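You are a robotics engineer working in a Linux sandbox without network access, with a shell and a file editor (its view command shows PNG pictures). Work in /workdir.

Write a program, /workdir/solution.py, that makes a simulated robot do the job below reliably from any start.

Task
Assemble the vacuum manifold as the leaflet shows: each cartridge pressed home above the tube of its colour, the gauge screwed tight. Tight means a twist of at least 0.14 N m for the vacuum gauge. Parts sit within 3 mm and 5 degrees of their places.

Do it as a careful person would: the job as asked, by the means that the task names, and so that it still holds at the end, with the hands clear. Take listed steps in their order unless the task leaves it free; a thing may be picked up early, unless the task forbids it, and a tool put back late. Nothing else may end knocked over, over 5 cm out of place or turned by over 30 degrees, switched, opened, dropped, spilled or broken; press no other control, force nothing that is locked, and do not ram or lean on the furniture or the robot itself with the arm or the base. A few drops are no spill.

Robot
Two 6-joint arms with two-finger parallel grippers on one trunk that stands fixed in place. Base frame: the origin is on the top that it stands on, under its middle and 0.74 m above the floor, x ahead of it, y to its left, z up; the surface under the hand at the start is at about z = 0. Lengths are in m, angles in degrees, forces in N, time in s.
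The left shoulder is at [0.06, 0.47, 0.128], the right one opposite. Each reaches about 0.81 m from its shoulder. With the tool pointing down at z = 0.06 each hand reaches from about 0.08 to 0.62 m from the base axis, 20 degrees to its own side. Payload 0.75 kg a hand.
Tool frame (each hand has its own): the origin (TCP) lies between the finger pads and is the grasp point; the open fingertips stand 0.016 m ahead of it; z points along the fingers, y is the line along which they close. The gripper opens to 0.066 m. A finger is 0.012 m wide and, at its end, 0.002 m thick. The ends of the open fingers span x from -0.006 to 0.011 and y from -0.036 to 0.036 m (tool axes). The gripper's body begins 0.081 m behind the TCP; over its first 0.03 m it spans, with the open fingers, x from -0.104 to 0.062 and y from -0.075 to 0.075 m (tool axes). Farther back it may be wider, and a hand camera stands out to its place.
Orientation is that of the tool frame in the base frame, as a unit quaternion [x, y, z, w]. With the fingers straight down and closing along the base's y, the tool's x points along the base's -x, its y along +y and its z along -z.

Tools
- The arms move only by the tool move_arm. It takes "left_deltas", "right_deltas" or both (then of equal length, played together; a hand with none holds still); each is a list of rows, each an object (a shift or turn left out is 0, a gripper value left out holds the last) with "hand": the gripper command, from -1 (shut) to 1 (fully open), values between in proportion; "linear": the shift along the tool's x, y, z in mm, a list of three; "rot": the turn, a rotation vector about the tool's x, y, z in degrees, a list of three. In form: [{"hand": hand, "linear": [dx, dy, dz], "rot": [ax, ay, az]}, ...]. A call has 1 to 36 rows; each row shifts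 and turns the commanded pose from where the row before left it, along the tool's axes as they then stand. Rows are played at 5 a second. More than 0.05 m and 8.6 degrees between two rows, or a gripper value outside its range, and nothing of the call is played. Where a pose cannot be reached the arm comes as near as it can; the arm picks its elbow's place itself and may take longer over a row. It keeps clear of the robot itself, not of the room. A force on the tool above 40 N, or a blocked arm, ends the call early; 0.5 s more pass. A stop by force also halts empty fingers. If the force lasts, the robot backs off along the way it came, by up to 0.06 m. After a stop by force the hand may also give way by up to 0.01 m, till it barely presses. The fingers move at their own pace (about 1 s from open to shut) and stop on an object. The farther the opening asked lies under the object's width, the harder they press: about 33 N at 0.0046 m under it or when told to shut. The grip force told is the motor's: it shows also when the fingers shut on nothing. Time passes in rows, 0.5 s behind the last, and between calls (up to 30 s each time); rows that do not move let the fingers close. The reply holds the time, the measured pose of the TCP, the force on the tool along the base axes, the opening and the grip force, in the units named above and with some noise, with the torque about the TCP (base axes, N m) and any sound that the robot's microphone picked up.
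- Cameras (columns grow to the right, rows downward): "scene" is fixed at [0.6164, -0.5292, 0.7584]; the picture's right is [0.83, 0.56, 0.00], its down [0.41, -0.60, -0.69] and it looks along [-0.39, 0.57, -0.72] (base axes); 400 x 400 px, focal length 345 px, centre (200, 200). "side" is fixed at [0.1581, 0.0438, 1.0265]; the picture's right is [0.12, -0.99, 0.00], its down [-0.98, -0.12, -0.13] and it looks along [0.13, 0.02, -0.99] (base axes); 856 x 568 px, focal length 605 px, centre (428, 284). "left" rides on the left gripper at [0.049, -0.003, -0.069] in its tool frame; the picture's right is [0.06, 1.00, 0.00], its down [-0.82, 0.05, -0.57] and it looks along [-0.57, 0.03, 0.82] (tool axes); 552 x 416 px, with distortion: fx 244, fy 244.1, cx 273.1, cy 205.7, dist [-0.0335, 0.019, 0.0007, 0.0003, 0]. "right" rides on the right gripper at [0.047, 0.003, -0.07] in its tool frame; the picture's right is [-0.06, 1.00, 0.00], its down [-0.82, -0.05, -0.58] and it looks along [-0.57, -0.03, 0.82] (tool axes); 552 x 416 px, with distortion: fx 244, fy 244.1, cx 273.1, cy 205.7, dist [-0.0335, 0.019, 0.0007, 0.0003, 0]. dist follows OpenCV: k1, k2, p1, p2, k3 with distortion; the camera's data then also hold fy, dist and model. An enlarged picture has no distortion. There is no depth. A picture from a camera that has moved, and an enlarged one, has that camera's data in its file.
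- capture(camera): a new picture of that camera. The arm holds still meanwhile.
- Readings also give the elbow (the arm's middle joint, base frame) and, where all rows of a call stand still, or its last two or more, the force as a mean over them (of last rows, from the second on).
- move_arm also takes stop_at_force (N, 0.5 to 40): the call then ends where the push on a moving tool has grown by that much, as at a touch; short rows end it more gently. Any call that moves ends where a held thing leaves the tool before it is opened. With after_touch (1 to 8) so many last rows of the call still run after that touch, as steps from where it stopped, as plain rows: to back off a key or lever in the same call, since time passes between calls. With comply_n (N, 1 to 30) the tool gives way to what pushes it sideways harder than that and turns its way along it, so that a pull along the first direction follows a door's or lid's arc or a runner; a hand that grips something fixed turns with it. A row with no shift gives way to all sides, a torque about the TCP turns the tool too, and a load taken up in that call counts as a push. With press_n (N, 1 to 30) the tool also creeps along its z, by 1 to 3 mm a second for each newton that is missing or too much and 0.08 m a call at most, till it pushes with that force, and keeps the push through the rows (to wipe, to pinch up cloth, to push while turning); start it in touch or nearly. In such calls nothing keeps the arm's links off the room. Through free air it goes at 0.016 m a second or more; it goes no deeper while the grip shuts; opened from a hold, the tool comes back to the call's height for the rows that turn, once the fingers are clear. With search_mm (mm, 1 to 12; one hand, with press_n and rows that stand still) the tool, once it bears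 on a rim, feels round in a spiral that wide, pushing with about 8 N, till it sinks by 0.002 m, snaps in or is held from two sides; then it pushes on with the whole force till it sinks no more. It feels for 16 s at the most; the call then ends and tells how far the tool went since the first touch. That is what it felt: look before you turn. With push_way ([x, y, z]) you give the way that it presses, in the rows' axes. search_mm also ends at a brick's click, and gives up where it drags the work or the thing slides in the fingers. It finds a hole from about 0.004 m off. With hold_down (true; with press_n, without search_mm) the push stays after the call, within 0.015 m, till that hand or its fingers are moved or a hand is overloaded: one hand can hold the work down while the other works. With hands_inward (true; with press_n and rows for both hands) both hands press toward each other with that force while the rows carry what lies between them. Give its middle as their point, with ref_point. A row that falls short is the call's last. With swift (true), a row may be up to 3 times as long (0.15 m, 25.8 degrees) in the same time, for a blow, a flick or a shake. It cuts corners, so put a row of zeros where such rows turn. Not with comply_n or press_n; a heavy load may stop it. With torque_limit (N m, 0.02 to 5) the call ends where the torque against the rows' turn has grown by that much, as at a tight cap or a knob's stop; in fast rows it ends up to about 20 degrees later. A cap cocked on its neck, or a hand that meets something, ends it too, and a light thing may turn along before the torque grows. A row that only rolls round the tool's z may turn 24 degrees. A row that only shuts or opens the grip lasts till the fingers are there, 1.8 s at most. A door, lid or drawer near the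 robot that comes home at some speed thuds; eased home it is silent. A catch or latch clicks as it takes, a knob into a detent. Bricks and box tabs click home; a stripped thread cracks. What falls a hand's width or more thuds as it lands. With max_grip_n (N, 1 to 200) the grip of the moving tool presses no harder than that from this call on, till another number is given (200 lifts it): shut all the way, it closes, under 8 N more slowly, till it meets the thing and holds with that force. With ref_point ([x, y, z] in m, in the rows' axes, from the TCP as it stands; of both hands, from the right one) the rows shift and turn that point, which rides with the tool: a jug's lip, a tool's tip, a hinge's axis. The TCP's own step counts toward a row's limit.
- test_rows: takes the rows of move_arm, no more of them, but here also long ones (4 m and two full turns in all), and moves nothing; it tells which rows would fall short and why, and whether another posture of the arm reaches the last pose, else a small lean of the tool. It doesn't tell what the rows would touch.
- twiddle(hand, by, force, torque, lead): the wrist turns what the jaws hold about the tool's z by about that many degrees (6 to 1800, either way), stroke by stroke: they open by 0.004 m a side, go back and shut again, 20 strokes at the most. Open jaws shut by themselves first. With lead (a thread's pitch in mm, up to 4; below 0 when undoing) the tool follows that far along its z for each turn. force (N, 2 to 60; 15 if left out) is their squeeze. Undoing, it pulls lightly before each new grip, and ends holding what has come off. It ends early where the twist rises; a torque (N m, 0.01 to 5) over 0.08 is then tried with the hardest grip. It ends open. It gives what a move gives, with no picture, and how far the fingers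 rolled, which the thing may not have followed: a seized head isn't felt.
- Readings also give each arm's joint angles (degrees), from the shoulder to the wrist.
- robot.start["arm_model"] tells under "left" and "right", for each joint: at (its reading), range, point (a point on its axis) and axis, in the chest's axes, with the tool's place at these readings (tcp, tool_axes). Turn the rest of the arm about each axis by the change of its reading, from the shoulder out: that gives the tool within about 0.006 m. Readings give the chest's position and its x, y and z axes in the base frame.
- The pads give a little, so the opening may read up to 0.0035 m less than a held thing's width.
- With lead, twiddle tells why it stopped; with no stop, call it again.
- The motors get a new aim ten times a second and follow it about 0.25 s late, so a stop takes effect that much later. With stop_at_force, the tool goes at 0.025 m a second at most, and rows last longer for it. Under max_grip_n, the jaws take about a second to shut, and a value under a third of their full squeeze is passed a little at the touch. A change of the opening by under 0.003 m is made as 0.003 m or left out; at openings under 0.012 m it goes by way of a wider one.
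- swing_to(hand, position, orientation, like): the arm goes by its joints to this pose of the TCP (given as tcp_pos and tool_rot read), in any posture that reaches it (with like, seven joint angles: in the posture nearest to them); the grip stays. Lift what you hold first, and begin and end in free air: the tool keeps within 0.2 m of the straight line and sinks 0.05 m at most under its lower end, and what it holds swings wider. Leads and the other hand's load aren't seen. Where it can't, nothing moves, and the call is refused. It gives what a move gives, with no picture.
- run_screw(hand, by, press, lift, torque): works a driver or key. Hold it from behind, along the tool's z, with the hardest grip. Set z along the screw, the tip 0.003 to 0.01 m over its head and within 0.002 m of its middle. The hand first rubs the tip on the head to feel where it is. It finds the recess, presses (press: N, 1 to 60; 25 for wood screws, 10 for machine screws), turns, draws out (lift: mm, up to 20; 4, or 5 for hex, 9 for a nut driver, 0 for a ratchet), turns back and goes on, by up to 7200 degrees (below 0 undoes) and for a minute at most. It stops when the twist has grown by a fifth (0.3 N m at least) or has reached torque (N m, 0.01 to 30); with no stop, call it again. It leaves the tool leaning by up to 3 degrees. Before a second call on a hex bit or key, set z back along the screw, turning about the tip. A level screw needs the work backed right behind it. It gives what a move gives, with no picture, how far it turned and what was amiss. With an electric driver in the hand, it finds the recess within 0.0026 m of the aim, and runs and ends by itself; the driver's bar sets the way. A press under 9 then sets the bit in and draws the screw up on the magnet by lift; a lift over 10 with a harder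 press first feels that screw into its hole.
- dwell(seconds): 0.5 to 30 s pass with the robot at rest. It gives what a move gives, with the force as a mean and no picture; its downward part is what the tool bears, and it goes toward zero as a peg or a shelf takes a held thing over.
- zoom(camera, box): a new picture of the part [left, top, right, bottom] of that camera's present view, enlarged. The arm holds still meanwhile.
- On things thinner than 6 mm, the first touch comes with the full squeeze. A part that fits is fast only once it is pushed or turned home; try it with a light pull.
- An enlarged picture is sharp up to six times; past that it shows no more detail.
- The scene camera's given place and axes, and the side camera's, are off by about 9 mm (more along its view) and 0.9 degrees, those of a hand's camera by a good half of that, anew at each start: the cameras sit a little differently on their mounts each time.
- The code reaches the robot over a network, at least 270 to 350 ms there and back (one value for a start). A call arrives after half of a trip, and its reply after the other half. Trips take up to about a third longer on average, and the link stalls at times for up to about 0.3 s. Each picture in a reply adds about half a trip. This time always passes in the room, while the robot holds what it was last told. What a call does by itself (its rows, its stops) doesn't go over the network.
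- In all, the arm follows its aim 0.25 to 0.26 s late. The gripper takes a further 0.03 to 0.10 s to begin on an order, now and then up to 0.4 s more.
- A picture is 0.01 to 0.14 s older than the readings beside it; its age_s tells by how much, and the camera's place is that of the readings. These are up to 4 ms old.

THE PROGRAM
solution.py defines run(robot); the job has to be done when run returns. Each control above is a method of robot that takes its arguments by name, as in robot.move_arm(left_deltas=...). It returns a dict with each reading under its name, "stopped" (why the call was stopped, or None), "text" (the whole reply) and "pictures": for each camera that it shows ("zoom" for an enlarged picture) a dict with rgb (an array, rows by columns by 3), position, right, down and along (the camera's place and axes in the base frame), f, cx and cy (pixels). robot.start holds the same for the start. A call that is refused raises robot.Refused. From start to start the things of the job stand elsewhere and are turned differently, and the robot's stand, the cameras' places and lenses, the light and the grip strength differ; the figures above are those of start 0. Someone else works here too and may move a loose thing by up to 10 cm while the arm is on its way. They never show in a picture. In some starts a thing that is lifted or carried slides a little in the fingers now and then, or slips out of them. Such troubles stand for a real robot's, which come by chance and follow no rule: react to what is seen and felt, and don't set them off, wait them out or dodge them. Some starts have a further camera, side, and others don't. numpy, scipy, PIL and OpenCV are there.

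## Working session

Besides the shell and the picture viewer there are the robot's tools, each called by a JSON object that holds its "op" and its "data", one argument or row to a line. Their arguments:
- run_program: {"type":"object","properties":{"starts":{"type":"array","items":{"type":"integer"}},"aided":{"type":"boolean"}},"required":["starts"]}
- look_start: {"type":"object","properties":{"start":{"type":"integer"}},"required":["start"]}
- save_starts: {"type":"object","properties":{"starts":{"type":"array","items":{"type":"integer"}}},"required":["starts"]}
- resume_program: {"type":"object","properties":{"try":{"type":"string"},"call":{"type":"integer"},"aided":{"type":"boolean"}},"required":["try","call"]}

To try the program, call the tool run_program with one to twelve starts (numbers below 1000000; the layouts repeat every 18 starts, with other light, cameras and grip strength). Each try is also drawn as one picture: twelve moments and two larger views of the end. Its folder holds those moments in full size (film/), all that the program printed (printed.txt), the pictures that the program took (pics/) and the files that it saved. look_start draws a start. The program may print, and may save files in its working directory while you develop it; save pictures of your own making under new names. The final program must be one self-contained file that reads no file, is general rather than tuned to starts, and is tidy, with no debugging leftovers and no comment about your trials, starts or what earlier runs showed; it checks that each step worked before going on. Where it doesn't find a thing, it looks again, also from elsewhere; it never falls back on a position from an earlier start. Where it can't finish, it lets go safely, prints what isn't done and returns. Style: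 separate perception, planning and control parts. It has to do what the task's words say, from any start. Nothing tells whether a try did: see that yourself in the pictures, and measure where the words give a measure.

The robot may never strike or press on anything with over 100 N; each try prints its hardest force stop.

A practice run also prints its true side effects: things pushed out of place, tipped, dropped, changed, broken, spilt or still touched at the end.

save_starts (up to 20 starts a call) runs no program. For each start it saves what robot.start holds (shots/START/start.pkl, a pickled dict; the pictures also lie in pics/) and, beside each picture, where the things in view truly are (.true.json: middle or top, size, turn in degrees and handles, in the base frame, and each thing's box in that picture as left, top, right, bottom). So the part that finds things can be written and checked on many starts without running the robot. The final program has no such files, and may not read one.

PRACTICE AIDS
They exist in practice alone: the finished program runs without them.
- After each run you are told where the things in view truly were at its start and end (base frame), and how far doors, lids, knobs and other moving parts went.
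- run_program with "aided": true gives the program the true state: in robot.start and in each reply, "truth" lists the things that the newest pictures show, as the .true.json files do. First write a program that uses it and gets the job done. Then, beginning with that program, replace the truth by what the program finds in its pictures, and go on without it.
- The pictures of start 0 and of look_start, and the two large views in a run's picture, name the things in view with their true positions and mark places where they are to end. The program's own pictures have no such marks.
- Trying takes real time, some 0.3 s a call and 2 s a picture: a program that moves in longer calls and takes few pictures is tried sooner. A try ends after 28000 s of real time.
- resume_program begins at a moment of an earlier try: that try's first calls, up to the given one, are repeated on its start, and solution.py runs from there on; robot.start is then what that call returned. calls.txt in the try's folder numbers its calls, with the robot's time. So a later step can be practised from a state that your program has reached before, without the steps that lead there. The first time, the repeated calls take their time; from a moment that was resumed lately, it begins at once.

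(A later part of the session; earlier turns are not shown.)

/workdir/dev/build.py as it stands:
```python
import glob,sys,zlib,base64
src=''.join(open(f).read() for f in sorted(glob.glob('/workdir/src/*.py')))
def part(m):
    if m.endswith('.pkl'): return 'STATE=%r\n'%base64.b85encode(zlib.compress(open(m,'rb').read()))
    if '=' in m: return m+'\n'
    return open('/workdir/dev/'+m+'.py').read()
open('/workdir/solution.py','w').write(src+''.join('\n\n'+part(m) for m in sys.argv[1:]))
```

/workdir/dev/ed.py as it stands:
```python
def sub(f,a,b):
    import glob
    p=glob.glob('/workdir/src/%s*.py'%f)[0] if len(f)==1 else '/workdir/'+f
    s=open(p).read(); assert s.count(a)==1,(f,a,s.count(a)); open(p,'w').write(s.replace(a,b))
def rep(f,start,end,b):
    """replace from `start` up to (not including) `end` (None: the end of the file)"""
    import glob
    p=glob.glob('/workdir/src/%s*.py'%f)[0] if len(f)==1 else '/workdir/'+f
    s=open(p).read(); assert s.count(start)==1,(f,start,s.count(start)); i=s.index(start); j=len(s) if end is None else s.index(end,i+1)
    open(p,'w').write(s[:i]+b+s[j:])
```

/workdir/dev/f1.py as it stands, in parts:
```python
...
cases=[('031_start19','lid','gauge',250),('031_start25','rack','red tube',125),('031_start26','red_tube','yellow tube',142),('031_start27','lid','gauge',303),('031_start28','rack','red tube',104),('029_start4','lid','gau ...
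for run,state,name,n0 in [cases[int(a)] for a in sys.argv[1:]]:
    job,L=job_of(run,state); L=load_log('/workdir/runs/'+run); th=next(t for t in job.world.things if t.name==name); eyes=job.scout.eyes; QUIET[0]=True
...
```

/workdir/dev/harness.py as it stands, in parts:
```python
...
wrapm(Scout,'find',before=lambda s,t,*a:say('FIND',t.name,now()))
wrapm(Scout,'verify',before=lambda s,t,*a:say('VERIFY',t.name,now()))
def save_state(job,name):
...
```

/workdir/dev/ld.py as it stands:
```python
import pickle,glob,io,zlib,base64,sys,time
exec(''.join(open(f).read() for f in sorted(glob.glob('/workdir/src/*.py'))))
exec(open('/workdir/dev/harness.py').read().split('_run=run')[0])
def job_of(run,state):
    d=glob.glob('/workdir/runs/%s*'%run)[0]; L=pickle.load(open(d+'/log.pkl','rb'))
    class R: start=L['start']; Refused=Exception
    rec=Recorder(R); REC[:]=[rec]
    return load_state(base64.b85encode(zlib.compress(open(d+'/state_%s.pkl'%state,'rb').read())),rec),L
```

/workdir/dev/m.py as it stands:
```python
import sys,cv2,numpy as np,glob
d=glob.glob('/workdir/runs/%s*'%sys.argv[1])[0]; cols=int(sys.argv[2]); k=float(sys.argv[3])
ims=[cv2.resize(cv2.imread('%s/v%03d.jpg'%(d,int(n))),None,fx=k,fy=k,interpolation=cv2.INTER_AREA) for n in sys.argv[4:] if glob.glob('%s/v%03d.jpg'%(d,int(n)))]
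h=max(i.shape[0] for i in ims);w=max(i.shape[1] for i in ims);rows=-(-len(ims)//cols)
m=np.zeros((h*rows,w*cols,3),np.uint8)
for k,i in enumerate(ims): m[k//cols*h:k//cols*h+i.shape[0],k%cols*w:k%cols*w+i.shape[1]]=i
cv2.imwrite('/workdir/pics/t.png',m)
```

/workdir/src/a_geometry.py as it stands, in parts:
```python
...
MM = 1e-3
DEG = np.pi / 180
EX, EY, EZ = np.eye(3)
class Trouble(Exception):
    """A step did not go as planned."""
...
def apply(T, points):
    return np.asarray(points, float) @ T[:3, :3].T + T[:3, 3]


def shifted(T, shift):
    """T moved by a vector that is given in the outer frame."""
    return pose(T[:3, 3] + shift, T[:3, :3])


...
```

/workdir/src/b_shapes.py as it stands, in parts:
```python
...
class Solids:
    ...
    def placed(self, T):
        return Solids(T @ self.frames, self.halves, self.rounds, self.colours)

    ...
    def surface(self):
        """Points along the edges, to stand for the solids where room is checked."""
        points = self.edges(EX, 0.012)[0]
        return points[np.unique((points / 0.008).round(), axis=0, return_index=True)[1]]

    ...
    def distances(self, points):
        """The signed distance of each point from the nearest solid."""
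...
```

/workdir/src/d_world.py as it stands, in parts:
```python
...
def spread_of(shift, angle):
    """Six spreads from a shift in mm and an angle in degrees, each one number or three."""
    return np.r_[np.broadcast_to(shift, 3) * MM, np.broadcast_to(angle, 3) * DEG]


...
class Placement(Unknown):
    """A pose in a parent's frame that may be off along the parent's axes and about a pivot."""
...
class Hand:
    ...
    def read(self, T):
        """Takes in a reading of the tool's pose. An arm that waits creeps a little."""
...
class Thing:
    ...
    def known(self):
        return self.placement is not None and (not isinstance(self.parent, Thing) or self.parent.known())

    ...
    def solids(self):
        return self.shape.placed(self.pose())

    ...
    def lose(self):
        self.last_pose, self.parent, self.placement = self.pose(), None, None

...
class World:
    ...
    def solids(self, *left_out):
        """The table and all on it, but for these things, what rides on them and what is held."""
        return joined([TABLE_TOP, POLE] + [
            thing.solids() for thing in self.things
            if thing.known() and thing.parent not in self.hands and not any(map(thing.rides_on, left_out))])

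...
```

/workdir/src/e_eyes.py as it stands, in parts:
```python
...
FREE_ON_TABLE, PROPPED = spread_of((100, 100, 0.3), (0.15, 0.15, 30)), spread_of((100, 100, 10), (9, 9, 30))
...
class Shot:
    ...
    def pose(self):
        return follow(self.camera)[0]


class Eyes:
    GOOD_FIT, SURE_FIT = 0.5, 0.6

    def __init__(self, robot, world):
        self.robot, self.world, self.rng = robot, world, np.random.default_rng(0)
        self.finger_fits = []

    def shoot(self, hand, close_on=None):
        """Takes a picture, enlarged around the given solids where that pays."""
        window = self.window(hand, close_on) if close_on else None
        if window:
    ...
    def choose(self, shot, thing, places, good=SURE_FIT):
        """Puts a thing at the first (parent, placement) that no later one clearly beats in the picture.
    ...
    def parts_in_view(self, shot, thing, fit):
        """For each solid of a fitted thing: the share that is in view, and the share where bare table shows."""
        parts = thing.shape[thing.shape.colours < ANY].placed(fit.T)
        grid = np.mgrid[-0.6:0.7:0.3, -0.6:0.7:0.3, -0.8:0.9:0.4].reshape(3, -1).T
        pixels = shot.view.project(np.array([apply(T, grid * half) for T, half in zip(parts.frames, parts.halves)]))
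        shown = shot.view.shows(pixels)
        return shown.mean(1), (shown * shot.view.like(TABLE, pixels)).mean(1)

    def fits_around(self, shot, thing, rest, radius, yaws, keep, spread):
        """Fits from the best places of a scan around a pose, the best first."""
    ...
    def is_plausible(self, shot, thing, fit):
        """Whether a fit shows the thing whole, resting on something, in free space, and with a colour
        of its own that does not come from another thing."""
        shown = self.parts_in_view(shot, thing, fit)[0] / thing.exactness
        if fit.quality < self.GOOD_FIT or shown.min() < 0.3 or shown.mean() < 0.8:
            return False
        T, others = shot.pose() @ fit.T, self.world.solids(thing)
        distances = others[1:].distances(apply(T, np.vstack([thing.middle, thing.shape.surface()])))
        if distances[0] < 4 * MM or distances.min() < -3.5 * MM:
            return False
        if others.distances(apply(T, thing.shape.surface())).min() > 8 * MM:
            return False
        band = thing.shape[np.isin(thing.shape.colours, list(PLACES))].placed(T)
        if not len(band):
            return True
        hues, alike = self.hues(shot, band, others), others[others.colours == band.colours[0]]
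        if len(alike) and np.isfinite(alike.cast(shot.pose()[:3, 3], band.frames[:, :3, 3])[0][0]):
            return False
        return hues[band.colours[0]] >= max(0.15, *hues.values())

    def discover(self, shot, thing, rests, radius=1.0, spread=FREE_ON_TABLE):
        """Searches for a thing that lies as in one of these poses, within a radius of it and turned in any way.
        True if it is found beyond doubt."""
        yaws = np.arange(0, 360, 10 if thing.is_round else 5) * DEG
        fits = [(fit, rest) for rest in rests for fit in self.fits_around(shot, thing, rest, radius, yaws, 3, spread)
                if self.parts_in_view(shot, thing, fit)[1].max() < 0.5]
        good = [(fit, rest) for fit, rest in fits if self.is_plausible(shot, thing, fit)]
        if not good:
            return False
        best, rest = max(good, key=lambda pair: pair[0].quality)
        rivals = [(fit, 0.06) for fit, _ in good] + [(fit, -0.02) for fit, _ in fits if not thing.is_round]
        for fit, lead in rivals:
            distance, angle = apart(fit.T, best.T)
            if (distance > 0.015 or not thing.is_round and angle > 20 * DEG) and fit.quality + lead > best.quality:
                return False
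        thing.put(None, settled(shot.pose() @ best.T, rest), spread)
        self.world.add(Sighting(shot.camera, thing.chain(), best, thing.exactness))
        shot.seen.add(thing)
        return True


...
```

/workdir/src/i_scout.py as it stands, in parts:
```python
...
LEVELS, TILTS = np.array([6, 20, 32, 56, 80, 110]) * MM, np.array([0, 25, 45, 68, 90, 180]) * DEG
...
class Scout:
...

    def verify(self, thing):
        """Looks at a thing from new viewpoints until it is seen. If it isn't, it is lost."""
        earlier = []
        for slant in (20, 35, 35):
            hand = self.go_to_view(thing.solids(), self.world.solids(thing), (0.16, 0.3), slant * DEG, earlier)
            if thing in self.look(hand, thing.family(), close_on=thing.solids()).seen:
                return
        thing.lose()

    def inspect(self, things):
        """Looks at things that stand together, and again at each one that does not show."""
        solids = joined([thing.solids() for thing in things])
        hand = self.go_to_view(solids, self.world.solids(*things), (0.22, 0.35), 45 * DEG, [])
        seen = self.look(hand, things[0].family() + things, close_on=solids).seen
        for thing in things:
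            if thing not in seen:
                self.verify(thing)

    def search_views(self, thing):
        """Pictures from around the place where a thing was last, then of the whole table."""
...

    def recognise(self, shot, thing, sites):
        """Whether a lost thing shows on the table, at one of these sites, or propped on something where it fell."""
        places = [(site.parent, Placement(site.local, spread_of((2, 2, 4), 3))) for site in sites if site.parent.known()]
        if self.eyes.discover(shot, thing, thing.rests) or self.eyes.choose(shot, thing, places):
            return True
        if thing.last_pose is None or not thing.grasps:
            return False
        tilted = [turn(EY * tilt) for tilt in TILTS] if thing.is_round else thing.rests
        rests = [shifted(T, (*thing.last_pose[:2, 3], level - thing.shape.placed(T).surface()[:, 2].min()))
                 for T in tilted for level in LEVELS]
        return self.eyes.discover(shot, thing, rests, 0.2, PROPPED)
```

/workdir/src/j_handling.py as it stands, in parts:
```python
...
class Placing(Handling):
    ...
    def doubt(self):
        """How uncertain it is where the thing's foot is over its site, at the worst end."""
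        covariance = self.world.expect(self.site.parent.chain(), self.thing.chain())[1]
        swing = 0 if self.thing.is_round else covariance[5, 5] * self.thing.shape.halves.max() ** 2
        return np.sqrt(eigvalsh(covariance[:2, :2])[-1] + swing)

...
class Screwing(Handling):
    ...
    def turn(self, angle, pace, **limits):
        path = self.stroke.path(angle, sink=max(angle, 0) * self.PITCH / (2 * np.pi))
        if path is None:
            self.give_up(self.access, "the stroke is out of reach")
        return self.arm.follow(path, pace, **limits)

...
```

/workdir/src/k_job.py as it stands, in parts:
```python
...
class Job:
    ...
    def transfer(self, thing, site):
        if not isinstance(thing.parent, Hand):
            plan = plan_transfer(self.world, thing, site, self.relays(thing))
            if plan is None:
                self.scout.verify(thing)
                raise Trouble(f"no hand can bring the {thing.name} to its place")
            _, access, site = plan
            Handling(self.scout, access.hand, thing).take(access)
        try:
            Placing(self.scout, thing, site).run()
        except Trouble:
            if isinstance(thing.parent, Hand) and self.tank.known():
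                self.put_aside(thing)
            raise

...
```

View /workdir/pics/t.png

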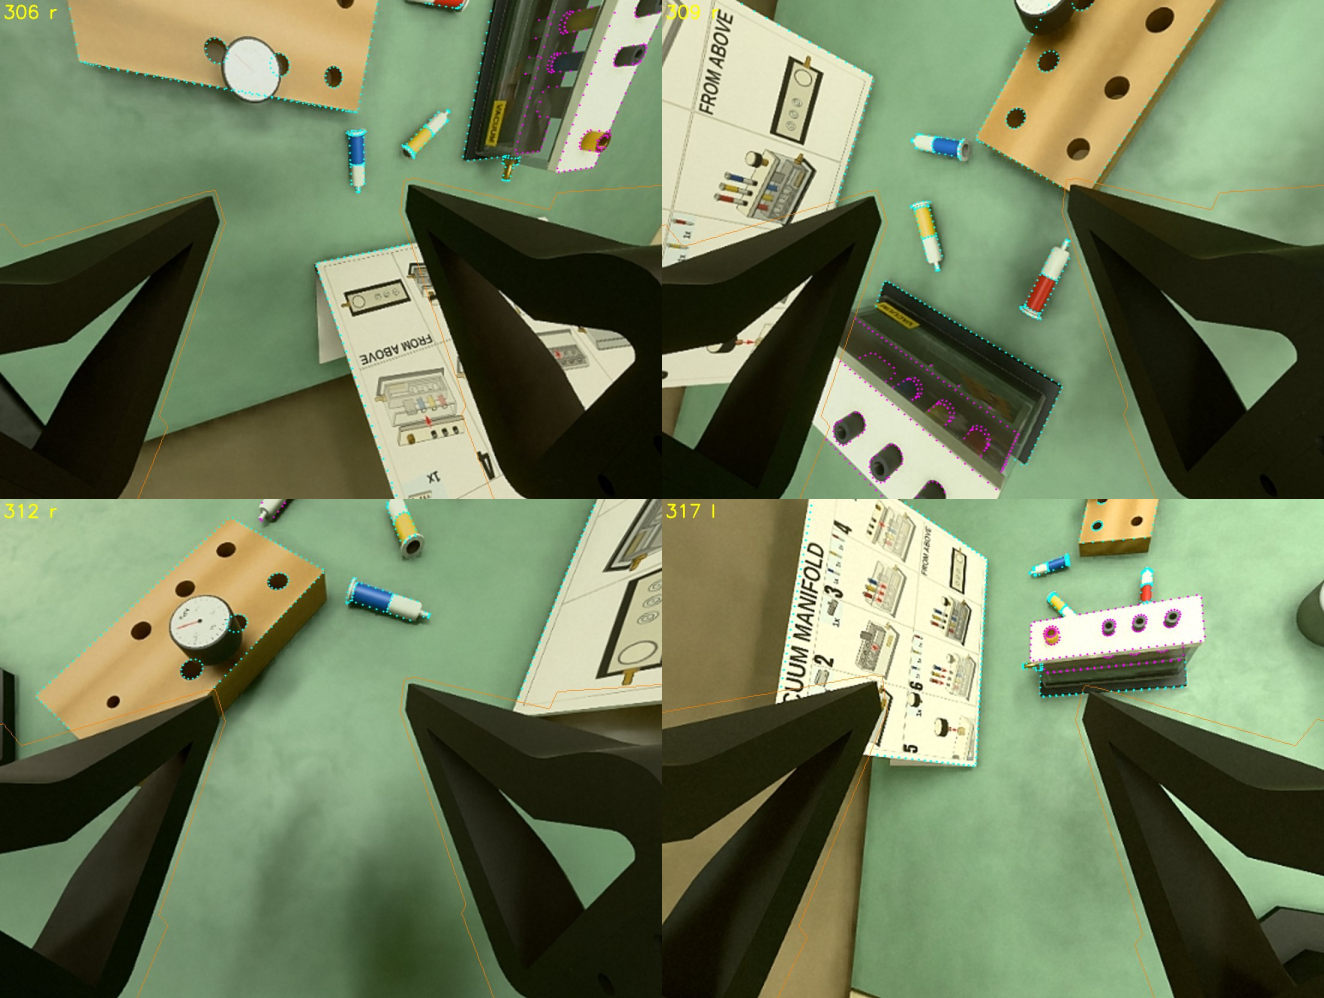

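```bash
cd /workdir; export OMP_NUM_THREADS=1 OPENBLAS_NUM_THREADS=1; cat > dev/f2.py <<'E'
s=open('/workdir/dev/f1.py').read()
s=s.replace("for run,state,name,n0 in [","""_pl=Eyes.is_plausible
def pl(self,shot,thing,fit):
    ok=_pl(self,shot,thing,fit); T=shot.pose()@fit.T; e=(apply(T,thing.middle)-tr['centre'])/MM
    if fit.quality>0.5 or np.linalg.norm(e)<12:
        o=self.world.solids(thing); d=o[1:].distances(apply(T,np.vstack([thing.middle,thing.shape.surface()])))
        print('   ',i+1,ok,'q%.2f'%fit.quality,e,'tilt %.0f'%(np.arccos(T[2,2])/DEG),'shown',self.parts_in_view(shot,thing,fit)[0].round(2).tolist(),'d %.1f %.1f %.1f'%(d[0]/MM,d.min()/MM,o.distances(apply(T,thing.shape.surface())).min()/MM))
    return ok
Eyes.is_plausible=pl
for run,state,name,n0 in [""").replace('[:5]','[:3]')
exec(s)
E
timeout 560 python3 dev/f2.py 3 0 5 2>&1 | cut -c1-200 | head -70
```

```text
    306 False q0.38 [-2.3  0.1  1.4] tilt 3 shown [1.0, 1.0, 1.0] d 20.3 1.1 1.1
    306 False q0.37 [-2.2  0.1  1.1] tilt 3 shown [1.0, 1.0, 1.0] d 20.1 0.9 0.9
    306 False q0.35 [-2.1  0.1  1.4] tilt 3 shown [1.0, 1.0, 1.0] d 20.3 1.1 1.1
    306 False q0.38 [-2.2  0.2  0.9] tilt 3 shown [1.0, 1.0, 1.0] d 19.8 0.6 0.6
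    306 False q0.34 [-2.2  0.   1.5] tilt 2 shown [1.0, 1.0, 1.0] d 20.4 1.2 1.2
    306 False q0.34 [-2.3  0.2  1.2] tilt 3 shown [1.0, 1.0, 1.0] d 20.1 0.9 0.9
    306 False q0.40 [-2.1  0.1  1.7] tilt 3 shown [1.0, 1.0, 1.0] d 20.6 1.4 1.4
    306 False q0.38 [-2.3  0.1  1.4] tilt 3 shown [1.0, 1.0, 1.0] d 20.3 1.1 1.1
    306 False q0.34 [-2.2  0.1  1.4] tilt 3 shown [1.0, 1.0, 1.0] d 20.3 1.2 1.2
    306 False q0.40 [-2.2  0.   1.7] tilt 3 shown [1.0, 1.0, 1.0] d 20.6 1.4 1.4
    306 False q0.37 [-2.4  0.   1.4] tilt 2 shown [1.0, 1.0, 1.0] d 20.3 1.2 1.2
    306 False q0.34 [-1.9  1.   1.6] tilt 6 shown [1.0, 1.0, 1.0] d 20.5 1.2 1.2
    306 False q0.33 [-1.7  2.2  1.3] tilt 10 shown [1.0, 1.0, 1.0] d 20.2 0.7 0.7
    306 False q0.31 [-1.3  3.3  2.5] tilt 14 shown [1.0, 1.0, 1.0] d 21.4 1.8 1.8
    306 False q0.29 [-5.3  5.   5.3] tilt 23 shown [1.0, 1.0, 1.0] d 24.2 4.8 4.8
    306 False q0.24 [-0.8 -3.1  4.1] tilt 8 shown [1.0, 1.0, 1.0] d 23.0 3.5 3.5
    306 False q0.19 [-2.9 -3.2 -7.9] tilt 31 shown [1.0, 1.0, 1.0] d 11.0 -7.9 -7.9
    306 False q0.17 [-3.3 -4.9 -1.1] tilt 36 shown [1.0, 1.0, 1.0] d 17.8 -0.4 -0.4
    306 False q0.32 [-2.2  4.4  3.1] tilt 17 shown [1.0, 1.0, 1.0] d 22.0 2.4 2.4
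    309 False q0.61 [-1.6 -1.7 -1.6] tilt 1 shown [0.35, 0.08, 0.99] d 17.3 -1.8 -1.8
    309 False q0.61 [-1.1 -2.2 -2.4] tilt 1 shown [0.35, 0.08, 0.99] d 16.5 -2.5 -2.5
    309 False q0.53 [-1.1 -2.2 -2.8] tilt 1 shown [0.35, 0.08, 1.0] d 16.1 -3.0 -3.0
    309 False q0.62 [-2.  -1.3 -0.5] tilt 2 shown [0.34, 0.08, 0.98] d 18.4 -0.7 -0.7
    309 False q0.61 [-2.  -1.1 -0.3] tilt 1 shown [0.34, 0.08, 0.98] d 18.6 -0.5 -0.5
    309 False q0.54 [-2.5 -0.5  0.6] tilt 1 shown [0.34, 0.08, 0.98] d 19.5 0.4 0.4
    309 False q0.61 [-4.6  1.7  5.1] tilt 3 shown [0.3, 0.08, 0.96] d 24.0 4.8 4.8
    309 False q0.61 [-4.8  1.9  5.5] tilt 3 shown [0.28, 0.1, 0.95] d 24.5 5.3 5.3
    309 False q0.58 [-5.   2.1  6.1] tilt 4 shown [0.31, 0.08, 0.94] d 25.1 5.8 5.8
    309 False q0.52 [  9.5 -11.5 -28. ] tilt 16 shown [0.6, 0.16, 1.0] d 0.9 -10.0 -10.0
    309 False q0.71 [-2.8 -0.2  1.4] tilt 2 shown [0.34, 0.08, 0.97] d 20.3 1.2 1.2
    309 False q0.58 [ 1.8 -5.3 -8.2] tilt 1 shown [0.37, 0.08, 1.0] d 10.7 -8.3 -8.3
    309 False q0.58 [  5.4  -9.4 -17.5] tilt 6 shown [0.44, 0.12, 1.0] d 1.4 -9.8 -9.8
    309 False q0.57 [-3.  -0.1  1.6] tilt 2 shown [0.31, 0.08, 0.98] d 20.5 1.4 1.4
    309 False q0.53 [-7.1  4.1 10.5] tilt 5 shown [0.26, 0.08, 0.9] d 29.4 10.0 10.0
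    309 False q0.51 [-4.9  2.   5.3] tilt 3 shown [0.3, 0.08, 0.97] d 24.3 5.1 5.1
    309 False q0.53 [-15.6  13.5  28.6] tilt 11 shown [0.22, 0.0, 0.57] d 47.6 28.0 28.0
    312 False q0.39 [-3.6  0.1 -1.3] tilt 1 shown [1.0, 1.0, 1.0] d 17.6 -1.5 -1.5
    312 False q0.39 [-3.6  0.1 -1.3] tilt 1 shown [1.0, 1.0, 1.0] d 17.6 -1.5 -1.5
    312 False q0.38 [-3.4 -0.  -1.1] tilt 1 shown [1.0, 1.0, 1.0] d 17.8 -1.2 -1.2
    312 False q0.38 [-4.1  0.3 -1.5] tilt 1 shown [1.0, 1.0, 1.0] d 17.4 -1.7 -1.7
    312 False q0.38 [-3.9  0.  -1.4] tilt 1 shown [1.0, 1.0, 1.0] d 17.5 -1.5 -1.5
    312 False q0.37 [-3.9  0.2 -1.4] tilt 1 shown [1.0, 1.0, 1.0] d 17.5 -1.6 -1.6
    312 False q0.37 [-3.5  0.  -1.1] tilt 1 shown [1.0, 1.0, 1.0] d 17.8 -1.3 -1.3
    312 False q0.37 [-3.4 -0.1 -1.1] tilt 1 shown [1.0, 1.0, 1.0] d 17.8 -1.2 -1.2
    312 False q0.36 [-4.1  0.3 -1.5] tilt 1 shown [1.0, 1.0, 1.0] d 17.4 -1.7 -1.7
    312 False q0.42 [-3.  -0.3 -0.8] tilt 1 shown [1.0, 1.0, 1.0] d 18.1 -0.9 -0.9
    312 False q0.39 [-4.2  0.4 -1.6] tilt 2 shown [1.0, 1.0, 1.0] d 17.3 -1.8 -1.8
    312 False q0.39 [-3.3  0.1 -1.2] tilt 2 shown [1.0, 1.0, 1.0] d 17.7 -1.4 -1.4
    312 False q0.41 [-3.5 -0.1 -1.1] tilt 1 shown [1.0, 1.0, 1.0] d 17.8 -1.3 -1.3
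    312 False q0.39 [-4.   0.1 -1.5] tilt 1 shown [1.0, 1.0, 1.0] d 17.4 -1.6 -1.6
    312 False q0.39 [-3.4 -0.  -1. ] tilt 1 shown [1.0, 1.0, 1.0] d 17.9 -1.2 -1.2
    312 False q0.36 [-5.5  0.6 -2.6] tilt 4 shown [1.0, 1.0, 1.0] d 16.3 -2.9 -2.9
    312 False q0.36 [-5.3  0.8 -2.6] tilt 3 shown [1.0, 1.0, 1.0] d 16.3 -2.9 -2.9
    312 False q0.34 [-4.3  0.5 -1.9] tilt 2 shown [1.0, 1.0, 1.0] d 17.0 -2.2 -2.2
    312 False q0.38 [-4.7  0.7 -2. ] tilt 2 shown [1.0, 1.0, 1.0] d 16.9 -2.2 -2.2
    312 False q0.37 [-4.7  0.4 -2. ] tilt 1 shown [1.0, 1.0, 1.0] d 16.9 -2.2 -2.2
    312 False q0.37 [-5.6  1.  -2.9] tilt 2 shown [1.0, 1.0, 1.0] d 16.1 -3.1 -3.1
    312 False q0.41 [-5.1  0.7 -2.4] tilt 1 shown [1.0, 1.0, 1.0] d 16.5 -2.6 -2.6
    312 False q0.32 [-5.4  1.  -2.5] tilt 3 shown [1.0, 1.0, 1.0] d 16.4 -2.8 -2.8
    312 False q0.32 [-4.9  0.5 -2.1] tilt 1 shown [1.0, 1.0, 1.0] d 16.9 -2.2 -2.2
    312 False q0.42 [-4.6  0.6 -2. ] tilt 1 shown [1.0, 1.0, 1.0] d 16.9 -2.2 -2.2
    312 False q0.40 [-4.9  0.6 -2.3] tilt 1 shown [1.0, 1.0, 1.0] d 16.7 -2.4 -2.4
    312 False q0.34 [-2.9 -0.3 -0.8] tilt 1 shown [1.0, 1.0, 1.0] d 18.2 -0.9 -0.9
    312 False q0.41 [-3.1 -0.4 -0.6] tilt 1 shown [1.0, 1.0, 1.0] d 18.3 -0.7 -0.7
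    312 False q0.20 [ 5.4 -3.1  7. ] tilt 6 shown [1.0, 1.0, 1.0] d 25.9 6.5 6.5
    312 False q0.17 [-10.1   4.5  -3.5] tilt 13 shown [1.0, 1.0, 1.0] d 15.5 -4.1 -4.1
    312 False q0.32 [-4.8  0.6 -2.3] tilt 3 shown [1.0, 1.0, 1.0] d 16.6 -2.6 -2.6
    312 False q0.36 [-4.7  0.5 -2.2] tilt 1 shown [1.0, 1.0, 1.0] d 16.7 -2.3 -2.3
    312 False q0.22 [-3.4  0.2 -1.2] tilt 2 shown [1.0, 1.0, 1.0] d 17.7 -1.4 -1.4
    312 False q0.15 [-5. -5.  4.] tilt 41 shown [1.0, 1.0, 1.0] d 22.9 5.4 5.4
```

```bash
cd /workdir; export OMP_NUM_THREADS=1 OPENBLAS_NUM_THREADS=1; cp -r src src_bak_031; cat > /tmp/e.py <<'E'
exec(open('/workdir/dev/ed.py').read())
sub('e','''        if fit.quality < self.GOOD_FIT or shown.min() < 0.3 or shown.mean() < 0.8:
''','''        if shown.min() < 0.3 or shown.mean() < 0.8:
''')
sub('e','''    GOOD_FIT, SURE_FIT = 0.5, 0.6
''','''    FAINT_FIT, GOOD_FIT, SURE_FIT = 0.3, 0.5, 0.6
''')
rep('e','''    def discover(self, shot''','''        if not good:
''','''    def candidates(self, shot, thing, rests, radius, spread):
        """Each (fit, rest) for a thing that lies as in one of these poses, within a radius of it and turned in
        any way, the best first."""
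        yaws = np.arange(0, 360, 10 if thing.is_round else 5) * DEG
        fits = [(fit, rest) for rest in rests for fit in self.fits_around(shot, thing, rest, radius, yaws, 3, spread)
                if self.parts_in_view(shot, thing, fit)[1].max() < 0.5]
        return sorted(fits, key=lambda pair: -pair[0].quality)

    def hunches(self, shot, thing, rests, radius):
        """Distinct poses in which a thing may lie propped on something, the likeliest first."""
        found = []
        for fit, _ in self.candidates(shot, thing, rests, radius, PROPPED):
            T = shot.pose() @ fit.T
            is_new = all(np.linalg.norm((T - other)[:3] @ np.r_[thing.middle, 1]) > 0.015 for other in found)
            if fit.quality > self.FAINT_FIT and is_new and self.is_plausible(shot, thing, fit):
                found.append(T)
        return found

    def discover(self, shot, thing, rests, radius=1.0, spread=FREE_ON_TABLE):
        """Searches a picture for a thing. True if it is found beyond doubt."""
        fits = self.candidates(shot, thing, rests, radius, spread)
        good = [(fit, rest) for fit, rest in fits
                if fit.quality >= self.GOOD_FIT and self.is_plausible(shot, thing, fit)]
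''')
sub('e','''        best, rest = max(good, key=lambda pair: pair[0].quality)
''','''        best, rest = good[0]
''')
sub('i','''    def verify(self, thing):
        """Looks at a thing from new viewpoints until it is seen. If it isn't, it is lost."""
        earlier = []
''','''    def verify(self, thing, seen_from=()):
        """Looks at a thing from new viewpoints until it is seen. If it isn't, it is lost."""
        earlier = list(seen_from)
''')
sub('i','''                    self.verify(thing)
                    if thing.known():
''','''                    self.verify(thing, seen_from=[shot.pose()[:3, 3]])
                    if thing.known():
''')
rep('i','''    def recognise(self''',None,'''    def recognise(self, shot, thing, sites):
        """Whether a lost thing shows on the table, propped on something where it fell, or at one of these sites."""
        places = [(site.parent, Placement(site.local, spread_of((2, 2, 4), 3)))
                  for site in sites if site.parent.known()]
        return (self.eyes.discover(shot, thing, thing.rests) or self.recognise_propped(shot, thing)
                or self.eyes.choose(shot, thing, places))

    def recognise_propped(self, shot, thing):
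        """Tries all heights and tilts near where a thing was lost, and enlarges the likeliest spots."""
        if thing.last_pose is None or not thing.grasps:
            return False
        tilted = [turn(EY * tilt) for tilt in TILTS] if thing.is_round else thing.rests
        rests = [shifted(T, (*thing.last_pose[:2, 3], level - thing.shape.placed(T).surface()[:, 2].min()))
                 for T in tilted for level in LEVELS]
        return any(self.eyes.discover(self.eyes.shoot(shot.hand, thing.shape.placed(T)), thing, [T], 0.015, PROPPED)
                   for T in self.eyes.hunches(shot, thing, rests, 0.2)[:2])
''')
sub('k','''                self.scout.verify(thing)
                raise Trouble(f"no hand''','''                self.scout.verify(thing)
                self.scout.verify(self.tank)
                raise Trouble(f"no hand''')
E
python3 /tmp/e.py; grep -n "" runs/031_start27/calls.txt | sed -n 298,308p | cut -c1-150; grep -n -E "STATE|PROVOKED|TROUBLE" runs/031_start27/notes.txt | head -30;  cat > dev/p1.py <<'E'
def prepare(job):
    th=next(t for t in job.world.things if t.name==LOSE)
    hand=job.world.hands[HAND]
    th.lose(); th.last_pose=shifted(th.last_pose,np.r_[hand.pose()[:2,3]-th.last_pose[:2,3],0])
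    for t in list(job.sites)[len(job.done)+1:]: del job.sites[t]
E
grep -E "TAKE|PROVOKED" runs/031_start{19,25,26,27}/notes.txt | grep -B1 PROVOKED | cut -c1-120
```

```text
298:298 525.3 s move_arm
299:299 527.2 s move_arm
300:300 529.5 s move_arm
301:301 529.8 s zoom
302:302 530.4 s test_rows
303:303 534.9 s move_arm
304:304 535.4 s test_rows
305:305 538.4 s move_arm
306:306 538.8 s capture
307:307 542.9 s test_rows
308:308 547.9 s move_arm
1: 35 STATE survey
12: 49 PROVOKED DROP rack
13: 50 TROUBLE the rack slipped out of the fingers
71: 92 STATE rack
125:128 STATE red_tube
169:152 TROUBLE the tank is not where it was
183:163 TROUBLE the yellow tube cannot be put in its place as it is held
266:212 STATE yellow_tube
279:225 PROVOKED DROP blue tube
280:226 TROUBLE the blue tube slipped out of the fingers
336:257 STATE blue_tube
388:289 STATE lid
401:302 PROVOKED DROP gauge
402:303 TROUBLE the gauge slipped out of the fingers
582:401 TROUBLE the gauge cannot be found
789:542 TROUBLE the gauge cannot be found
999:678 TROUBLE the gauge cannot be found
1181:774 TROUBLE the gauge cannot be found
1364:874 TROUBLE the gauge cannot be found
1527:946 TROUBLE the gauge cannot be found
1707:1035 TROUBLE the gauge cannot be found
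1887:1129 TROUBLE the gauge cannot be found
2058:1210 TROUBLE the gauge cannot be found
2059:1210 TROUBLE the gauge cannot be found
runs/031_start19/notes.txt: 35 TAKE left rack t=66 lean 10 open 52 cost 0.0
runs/031_start19/notes.txt: 48 PROVOKED DROP rack
--
runs/031_start19/notes.txt:164 TAKE right blue tube t=319 lean 0 open 38 cost 0.0
runs/031_start19/notes.txt:174 PROVOKED DROP blue tube
--
runs/031_start19/notes.txt:235 TAKE right gauge t=457 lean -10 open 64 cost 0.0
runs/031_start19/notes.txt:249 PROVOKED DROP gauge
runs/031_start25/notes.txt: 35 TAKE left rack t=66 lean 0 open 52 cost 0.0
runs/031_start25/notes.txt: 48 PROVOKED DROP rack
--
runs/031_start25/notes.txt:112 TAKE right red tube t=218 lean 10 open 38 cost 0.0
runs/031_start25/notes.txt:124 PROVOKED DROP red tube
runs/031_start26/notes.txt: 35 TAKE left rack t=64 lean 0 open 52 cost 0.0
runs/031_start26/notes.txt: 49 PROVOKED DROP rack
--
runs/031_start26/notes.txt:128 TAKE right yellow tube t=237 lean -20 open 38 cost 0.0
runs/031_start26/notes.txt:141 PROVOKED DROP yellow tube
runs/031_start27/notes.txt: 35 TAKE left rack t=64 lean 0 open 52 cost 0.1
runs/031_start27/notes.txt: 49 PROVOKED DROP rack
--
runs/031_start27/notes.txt:212 TAKE right blue tube t=378 lean -10 open 38 cost 0.0
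runs/031_start27/notes.txt:225 PROVOKED DROP blue tube
--
runs/031_start27/notes.txt:289 TAKE right gauge t=507 lean -20 open 64 cost 0.0
runs/031_start27/notes.txt:302 PROVOKED DROP gauge
```

```bash
cd /workdir; python3 dev/build.py harness runs/031_start27/state_lid.pkl 'LOSE="gauge"' HAND=1 p1
```

```text
(no output)
```

{"op": "resume_program", "data": {
  "try": "031_start27",
  "call": 303,
  "aided": true
}}

```text
start 27: the program ran to its end; ended at 539 s after 2 calls; force stops 0; side effects: none; picture: runs/032_start27/film.png
truly, at the start (base frame, m): manifold tank middle [0.299, 0.038, 0.053], turned 0.0 degrees; collection rack middle [0.443, 0.198, 0.042], turned -92.0 degrees; manifold lid middle [0.173, 0.249, 0.016], turned -78.0 degrees; red collection tube middle [0.23, -0.237, 0.042], turned -101.0 degrees; yellow collection tube middle [0.221, -0.286, 0.042], turned -101.0 degrees; blue collection tube middle [0.24, -0.188, 0.042], turned -101.0 degrees; vacuum gauge middle [0.239, -0.346, 0.04], turned -101.0 degrees; red cartridge middle [0.227, -0.087, 0.009], turned -94.0 degrees; yellow cartridge middle [0.356, -0.073, 0.009], turned 129.0 degrees; blue cartridge middle [0.383, -0.165, 0.009], turned 5.0 degrees; cartridge stand middle [0.254, -0.273, 0.016], turned -101.0 degrees; leaflet middle [0.605, -0.01, 0.133], turned -90.0 degrees
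truly, at the end (base frame, m): manifold tank middle [0.299, 0.038, 0.053], turned 0.0 degrees; collection rack middle [0.288, 0.04, 0.056], turned 0.0 degrees; manifold lid middle [0.288, 0.039, 0.116], turned 0.0 degrees; red collection tube middle [0.22, 0.039, 0.057], turned -62.0 degrees; yellow collection tube middle [0.254, 0.04, 0.057], turned -60.0 degrees; blue collection tube middle [0.288, 0.039, 0.057], turned -84.0 degrees; vacuum gauge middle [0.295, -0.278, 0.051], turned -89.0 degrees; red cartridge middle [0.227, -0.087, 0.009], turned -94.0 degrees; yellow cartridge middle [0.356, -0.073, 0.009], turned 129.0 degrees; blue cartridge middle [0.383, -0.165, 0.009], turned 5.0 degrees; cartridge stand middle [0.253, -0.274, 0.016], turned -101.0 degrees; top plate middle [0.275, 0.865, 0.014], turned -84.0 degrees
```

```bash
cd /workdir; tail -n 20 runs/032_start27/notes.txt | cut -c1-200; cat runs/032_start27/printed.txt
```

```text
  0 STATE lid
  2 END t=539
```

```bash
cd /workdir; sed -i 's/len(job.done)+1:/len(job.done)+2:/' dev/p1.py; python3 dev/build.py harness runs/031_start27/state_lid.pkl 'LOSE="gauge"' HAND=1 p1
```

```text
(no output)
```

{"op": "resume_program", "data": {
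  "try": "031_start27",
  "call": 303,
  "aided": true
}}

```text
start 27: the program ran to its end; ended at 622 s after 26 calls; force stops 0; side effects: none; picture: runs/033_start27/film.png
truly, at the start (base frame, m): manifold tank middle [0.299, 0.038, 0.053], turned 0.0 degrees; collection rack middle [0.443, 0.198, 0.042], turned -92.0 degrees; manifold lid middle [0.173, 0.249, 0.016], turned -78.0 degrees; red collection tube middle [0.23, -0.237, 0.042], turned -101.0 degrees; yellow collection tube middle [0.221, -0.286, 0.042], turned -101.0 degrees; blue collection tube middle [0.24, -0.188, 0.042], turned -101.0 degrees; vacuum gauge middle [0.239, -0.346, 0.04], turned -101.0 degrees; red cartridge middle [0.227, -0.087, 0.009], turned -94.0 degrees; yellow cartridge middle [0.356, -0.073, 0.009], turned 129.0 degrees; blue cartridge middle [0.383, -0.165, 0.009], turned 5.0 degrees; cartridge stand middle [0.254, -0.273, 0.016], turned -101.0 degrees; leaflet middle [0.605, -0.01, 0.133], turned -90.0 degrees
truly, at the end (base frame, m): manifold tank middle [0.299, 0.038, 0.053], turned 0.0 degrees; collection rack middle [0.288, 0.04, 0.056], turned 0.0 degrees; manifold lid middle [0.288, 0.039, 0.116], turned 0.0 degrees; red collection tube middle [0.22, 0.039, 0.057], turned -62.0 degrees; yellow collection tube middle [0.254, 0.04, 0.057], turned -60.0 degrees; blue collection tube middle [0.288, 0.039, 0.057], turned -84.0 degrees; vacuum gauge middle [0.294, -0.279, 0.051], turned -89.0 degrees; red cartridge middle [0.227, -0.087, 0.009], turned -94.0 degrees; yellow cartridge middle [0.356, -0.073, 0.009], turned 129.0 degrees; blue cartridge middle [0.383, -0.165, 0.009], turned 5.0 degrees; cartridge stand middle [0.253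, -0.274, 0.016], turned -101.0 degrees
^^^^^^^
  File "solution.py", line 2433, in f
    r=orig(self,*a,**k)
  File "solution.py", line 1911, in find
    self.verify(thing, seen_from=[shot.pose()[:3, 3]])
    ~~~~~~~~~~~^^^^^^^^^^^^^^^^^^^^^^^^^^^^^^^^^^^^^^^
  File "solution.py", line 2432, in f
    b=before(self,*a,**k) if before else None
      ~~~~~~^^^^^^^^^^^^^
TypeError: <lambda>() got an unexpected keyword argument 'seen_from'
```

```bash
cd /workdir; grep -v -E "slide|see |MISS|turn" runs/033_start27/notes.txt | cut -c1-170 | head -40; python3 dev/build.py harness runs/031_start19/state_lid.pkl 'LOSE="gauge"' HAND=1 p1
```

```text
  0 STATE lid
  0 FIND gauge t=535
  3   discover gauge False 
  4   discover gauge False 
  5   discover gauge False 
  5   choose gauge False  [0.294, -0.279, 0.051] z[0.032, 0.07] yaw-89.0 tilt0
  8   discover gauge False 
  9   discover gauge False 
 10   discover gauge False 
 10   choose gauge False  [0.294, -0.279, 0.051] z[0.032, 0.07] yaw-89.0 tilt0
 13   discover gauge False 
 14   discover gauge False 
 14   choose gauge False  [0.294, -0.279, 0.051] z[0.032, 0.07] yaw-89.0 tilt0
 19   discover gauge False 
 19   choose gauge False  [0.294, -0.279, 0.051] z[0.032, 0.07] yaw-89.0 tilt0
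 22   discover gauge False 
 22   choose gauge False  [0.294, -0.279, 0.051] z[0.032, 0.07] yaw-89.0 tilt0
 25   discover gauge False 
 26   discover gauge True [ 315.6 -368.4  -31.7] [ -7.2  -4.1 -67.4]
 26 Traceback (most recent call last):
  File "solution.py", line 2544, in run
    job.bring(th)
    ~~~~~~~~~^^^^
  File "solution.py", line 2433, in f
    r=orig(self,*a,**k)
  File "solution.py", line 2326, in bring
    self.locate(thing)
    ~~~~~~~~~~~^^^^^^^
  File "solution.py", line 2306, in locate
    self.scout.find(member, sites)
    ~~~~~~~~~~~~~~~^^^^^^^^^^^^^^^
  File "solution.py", line 2433, in f
    r=orig(self,*a,**k)
  File "solution.py", line 1911, in find
    self.verify(thing, seen_from=[shot.pose()[:3, 3]])
    ~~~~~~~~~~~^^^^^^^^^^^^^^^^^^^^^^^^^^^^^^^^^^^^^^^
  File "solution.py", line 2432, in f
    b=before(self,*a,**k) if before else None
      ~~~~~~^^^^^^^^^^^^^
TypeError: <lambda>() got an unexpected keyword argument 'seen_from'
```

{"op": "resume_program", "data": {
  "try": "031_start19",
  "call": 250,
  "aided": true
}}

```text
start 19: the program ran to its end; ended at 558 s after 26 calls; force stops 0; side effects: none; picture: runs/034_start19/film.png
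truly, at the start (base frame, m): manifold tank middle [0.254, -0.043, 0.053], turned 87.0 degrees; collection rack middle [0.531, 0.261, 0.042], turned -138.0 degrees; manifold lid middle [0.038, 0.158, 0.016], turned 134.0 degrees; red collection tube middle [0.243, -0.321, 0.042], turned -78.0 degrees; yellow collection tube middle [0.253, -0.37, 0.042], turned -78.0 degrees; blue collection tube middle [0.232, -0.272, 0.042], turned -78.0 degrees; vacuum gauge middle [0.294, -0.418, 0.04], turned -78.0 degrees; red cartridge middle [0.385, -0.132, 0.008], turned -24.0 degrees; yellow cartridge middle [0.403, 0.008, 0.009], turned -153.0 degrees; blue cartridge middle [0.113, -0.002, 0.009], turned 133.0 degrees; cartridge stand middle [0.278, -0.344, 0.016], turned -78.0 degrees
truly, at the end (base frame, m): manifold tank middle [0.254, -0.043, 0.053], turned 87.0 degrees; collection rack middle [0.254, -0.054, 0.056], turned 87.0 degrees; manifold lid middle [0.252, -0.053, 0.116], turned 87.0 degrees; red collection tube middle [0.251, -0.121, 0.057], turned -123.0 degrees; yellow collection tube middle [0.253, -0.088, 0.057], turned -102.0 degrees; blue collection tube middle [0.255, -0.054, 0.057], turned 34.0 degrees; vacuum gauge middle [0.283, -0.421, 0.045], turned -77.0 degrees; red cartridge middle [0.385, -0.132, 0.008], turned -24.0 degrees; yellow cartridge middle [0.403, 0.008, 0.009], turned -153.0 degrees; blue cartridge middle [0.113, -0.002, 0.009], turned 133.0 degrees; cartridge stand middle [0.277, -0.345, 0.016], turned -78.0 degrees
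^^^^^^^
  File "solution.py", line 2433, in f
    r=orig(self,*a,**k)
  File "solution.py", line 1911, in find
    self.verify(thing, seen_from=[shot.pose()[:3, 3]])
    ~~~~~~~~~~~^^^^^^^^^^^^^^^^^^^^^^^^^^^^^^^^^^^^^^^
  File "solution.py", line 2432, in f
    b=before(self,*a,**k) if before else None
      ~~~~~~^^^^^^^^^^^^^
TypeError: <lambda>() got an unexpected keyword argument 'seen_from'
```

```bash
cd /workdir; grep -v -E "slide|see |MISS|turn" runs/034_start19/notes.txt | cut -c1-170 | head -40
```

```text
  0 STATE lid
  0 FIND gauge t=486
  4   discover gauge False 
  5   discover gauge False 
  6   discover gauge False 
  6   choose gauge False  [0.283, -0.421, 0.045] z[0.016, 0.073] yaw-77.0 tilt39
  9   discover gauge False 
 10   discover gauge False 
 10   choose gauge False  [0.283, -0.421, 0.045] z[0.016, 0.073] yaw-77.0 tilt39
 13   discover gauge False 
 14   discover gauge False 
 15   discover gauge False 
 15   choose gauge False  [0.283, -0.421, 0.045] z[0.016, 0.073] yaw-77.0 tilt39
 20   discover gauge False 
 20   choose gauge False  [0.283, -0.421, 0.045] z[0.016, 0.073] yaw-77.0 tilt39
 23   discover gauge False 
 23   choose gauge False  [0.283, -0.421, 0.045] z[0.016, 0.073] yaw-77.0 tilt39
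 26   discover gauge True [ 306.7 -473.5    3.8] [  76.     0.  -163.1]
 26 Traceback (most recent call last):
  File "solution.py", line 2544, in run
    job.bring(th)
    ~~~~~~~~~^^^^
  File "solution.py", line 2433, in f
    r=orig(self,*a,**k)
  File "solution.py", line 2326, in bring
    self.locate(thing)
    ~~~~~~~~~~~^^^^^^^
  File "solution.py", line 2306, in locate
    self.scout.find(member, sites)
    ~~~~~~~~~~~~~~~^^^^^^^^^^^^^^^
  File "solution.py", line 2433, in f
    r=orig(self,*a,**k)
  File "solution.py", line 1911, in find
    self.verify(thing, seen_from=[shot.pose()[:3, 3]])
    ~~~~~~~~~~~^^^^^^^^^^^^^^^^^^^^^^^^^^^^^^^^^^^^^^^
  File "solution.py", line 2432, in f
    b=before(self,*a,**k) if before else None
      ~~~~~~^^^^^^^^^^^^^
TypeError: <lambda>() got an unexpected keyword argument 'seen_from'
```

```bash
cd /workdir; sed -i "s/wrapm(Scout,'verify',before=lambda s,t,\*a:/wrapm(Scout,'verify',before=lambda s,t,*a,**k:/" dev/harness.py; python3 dev/m.py 033_start27 4 0.35 4 5 9 10 13 14 25 26; cp pics/t.png pics/t1.png;  python3 dev/m.py 034_start19 4 0.35 4 5 6 9 10 13 14 15; python3 -c "
import cv2,numpy as np
a,b=cv2.imread('/workdir/pics/t1.png'),cv2.imread('/workdir/pics/t.png'); w=max(a.shape[1],b.shape[1])
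cv2.imwrite('/workdir/pics/t.png',np.vstack([np.pad(x,((0,0),(0,w-x.shape[1]),(0,0))) for x in (a,b)]))"
```

```text
(no output)
```

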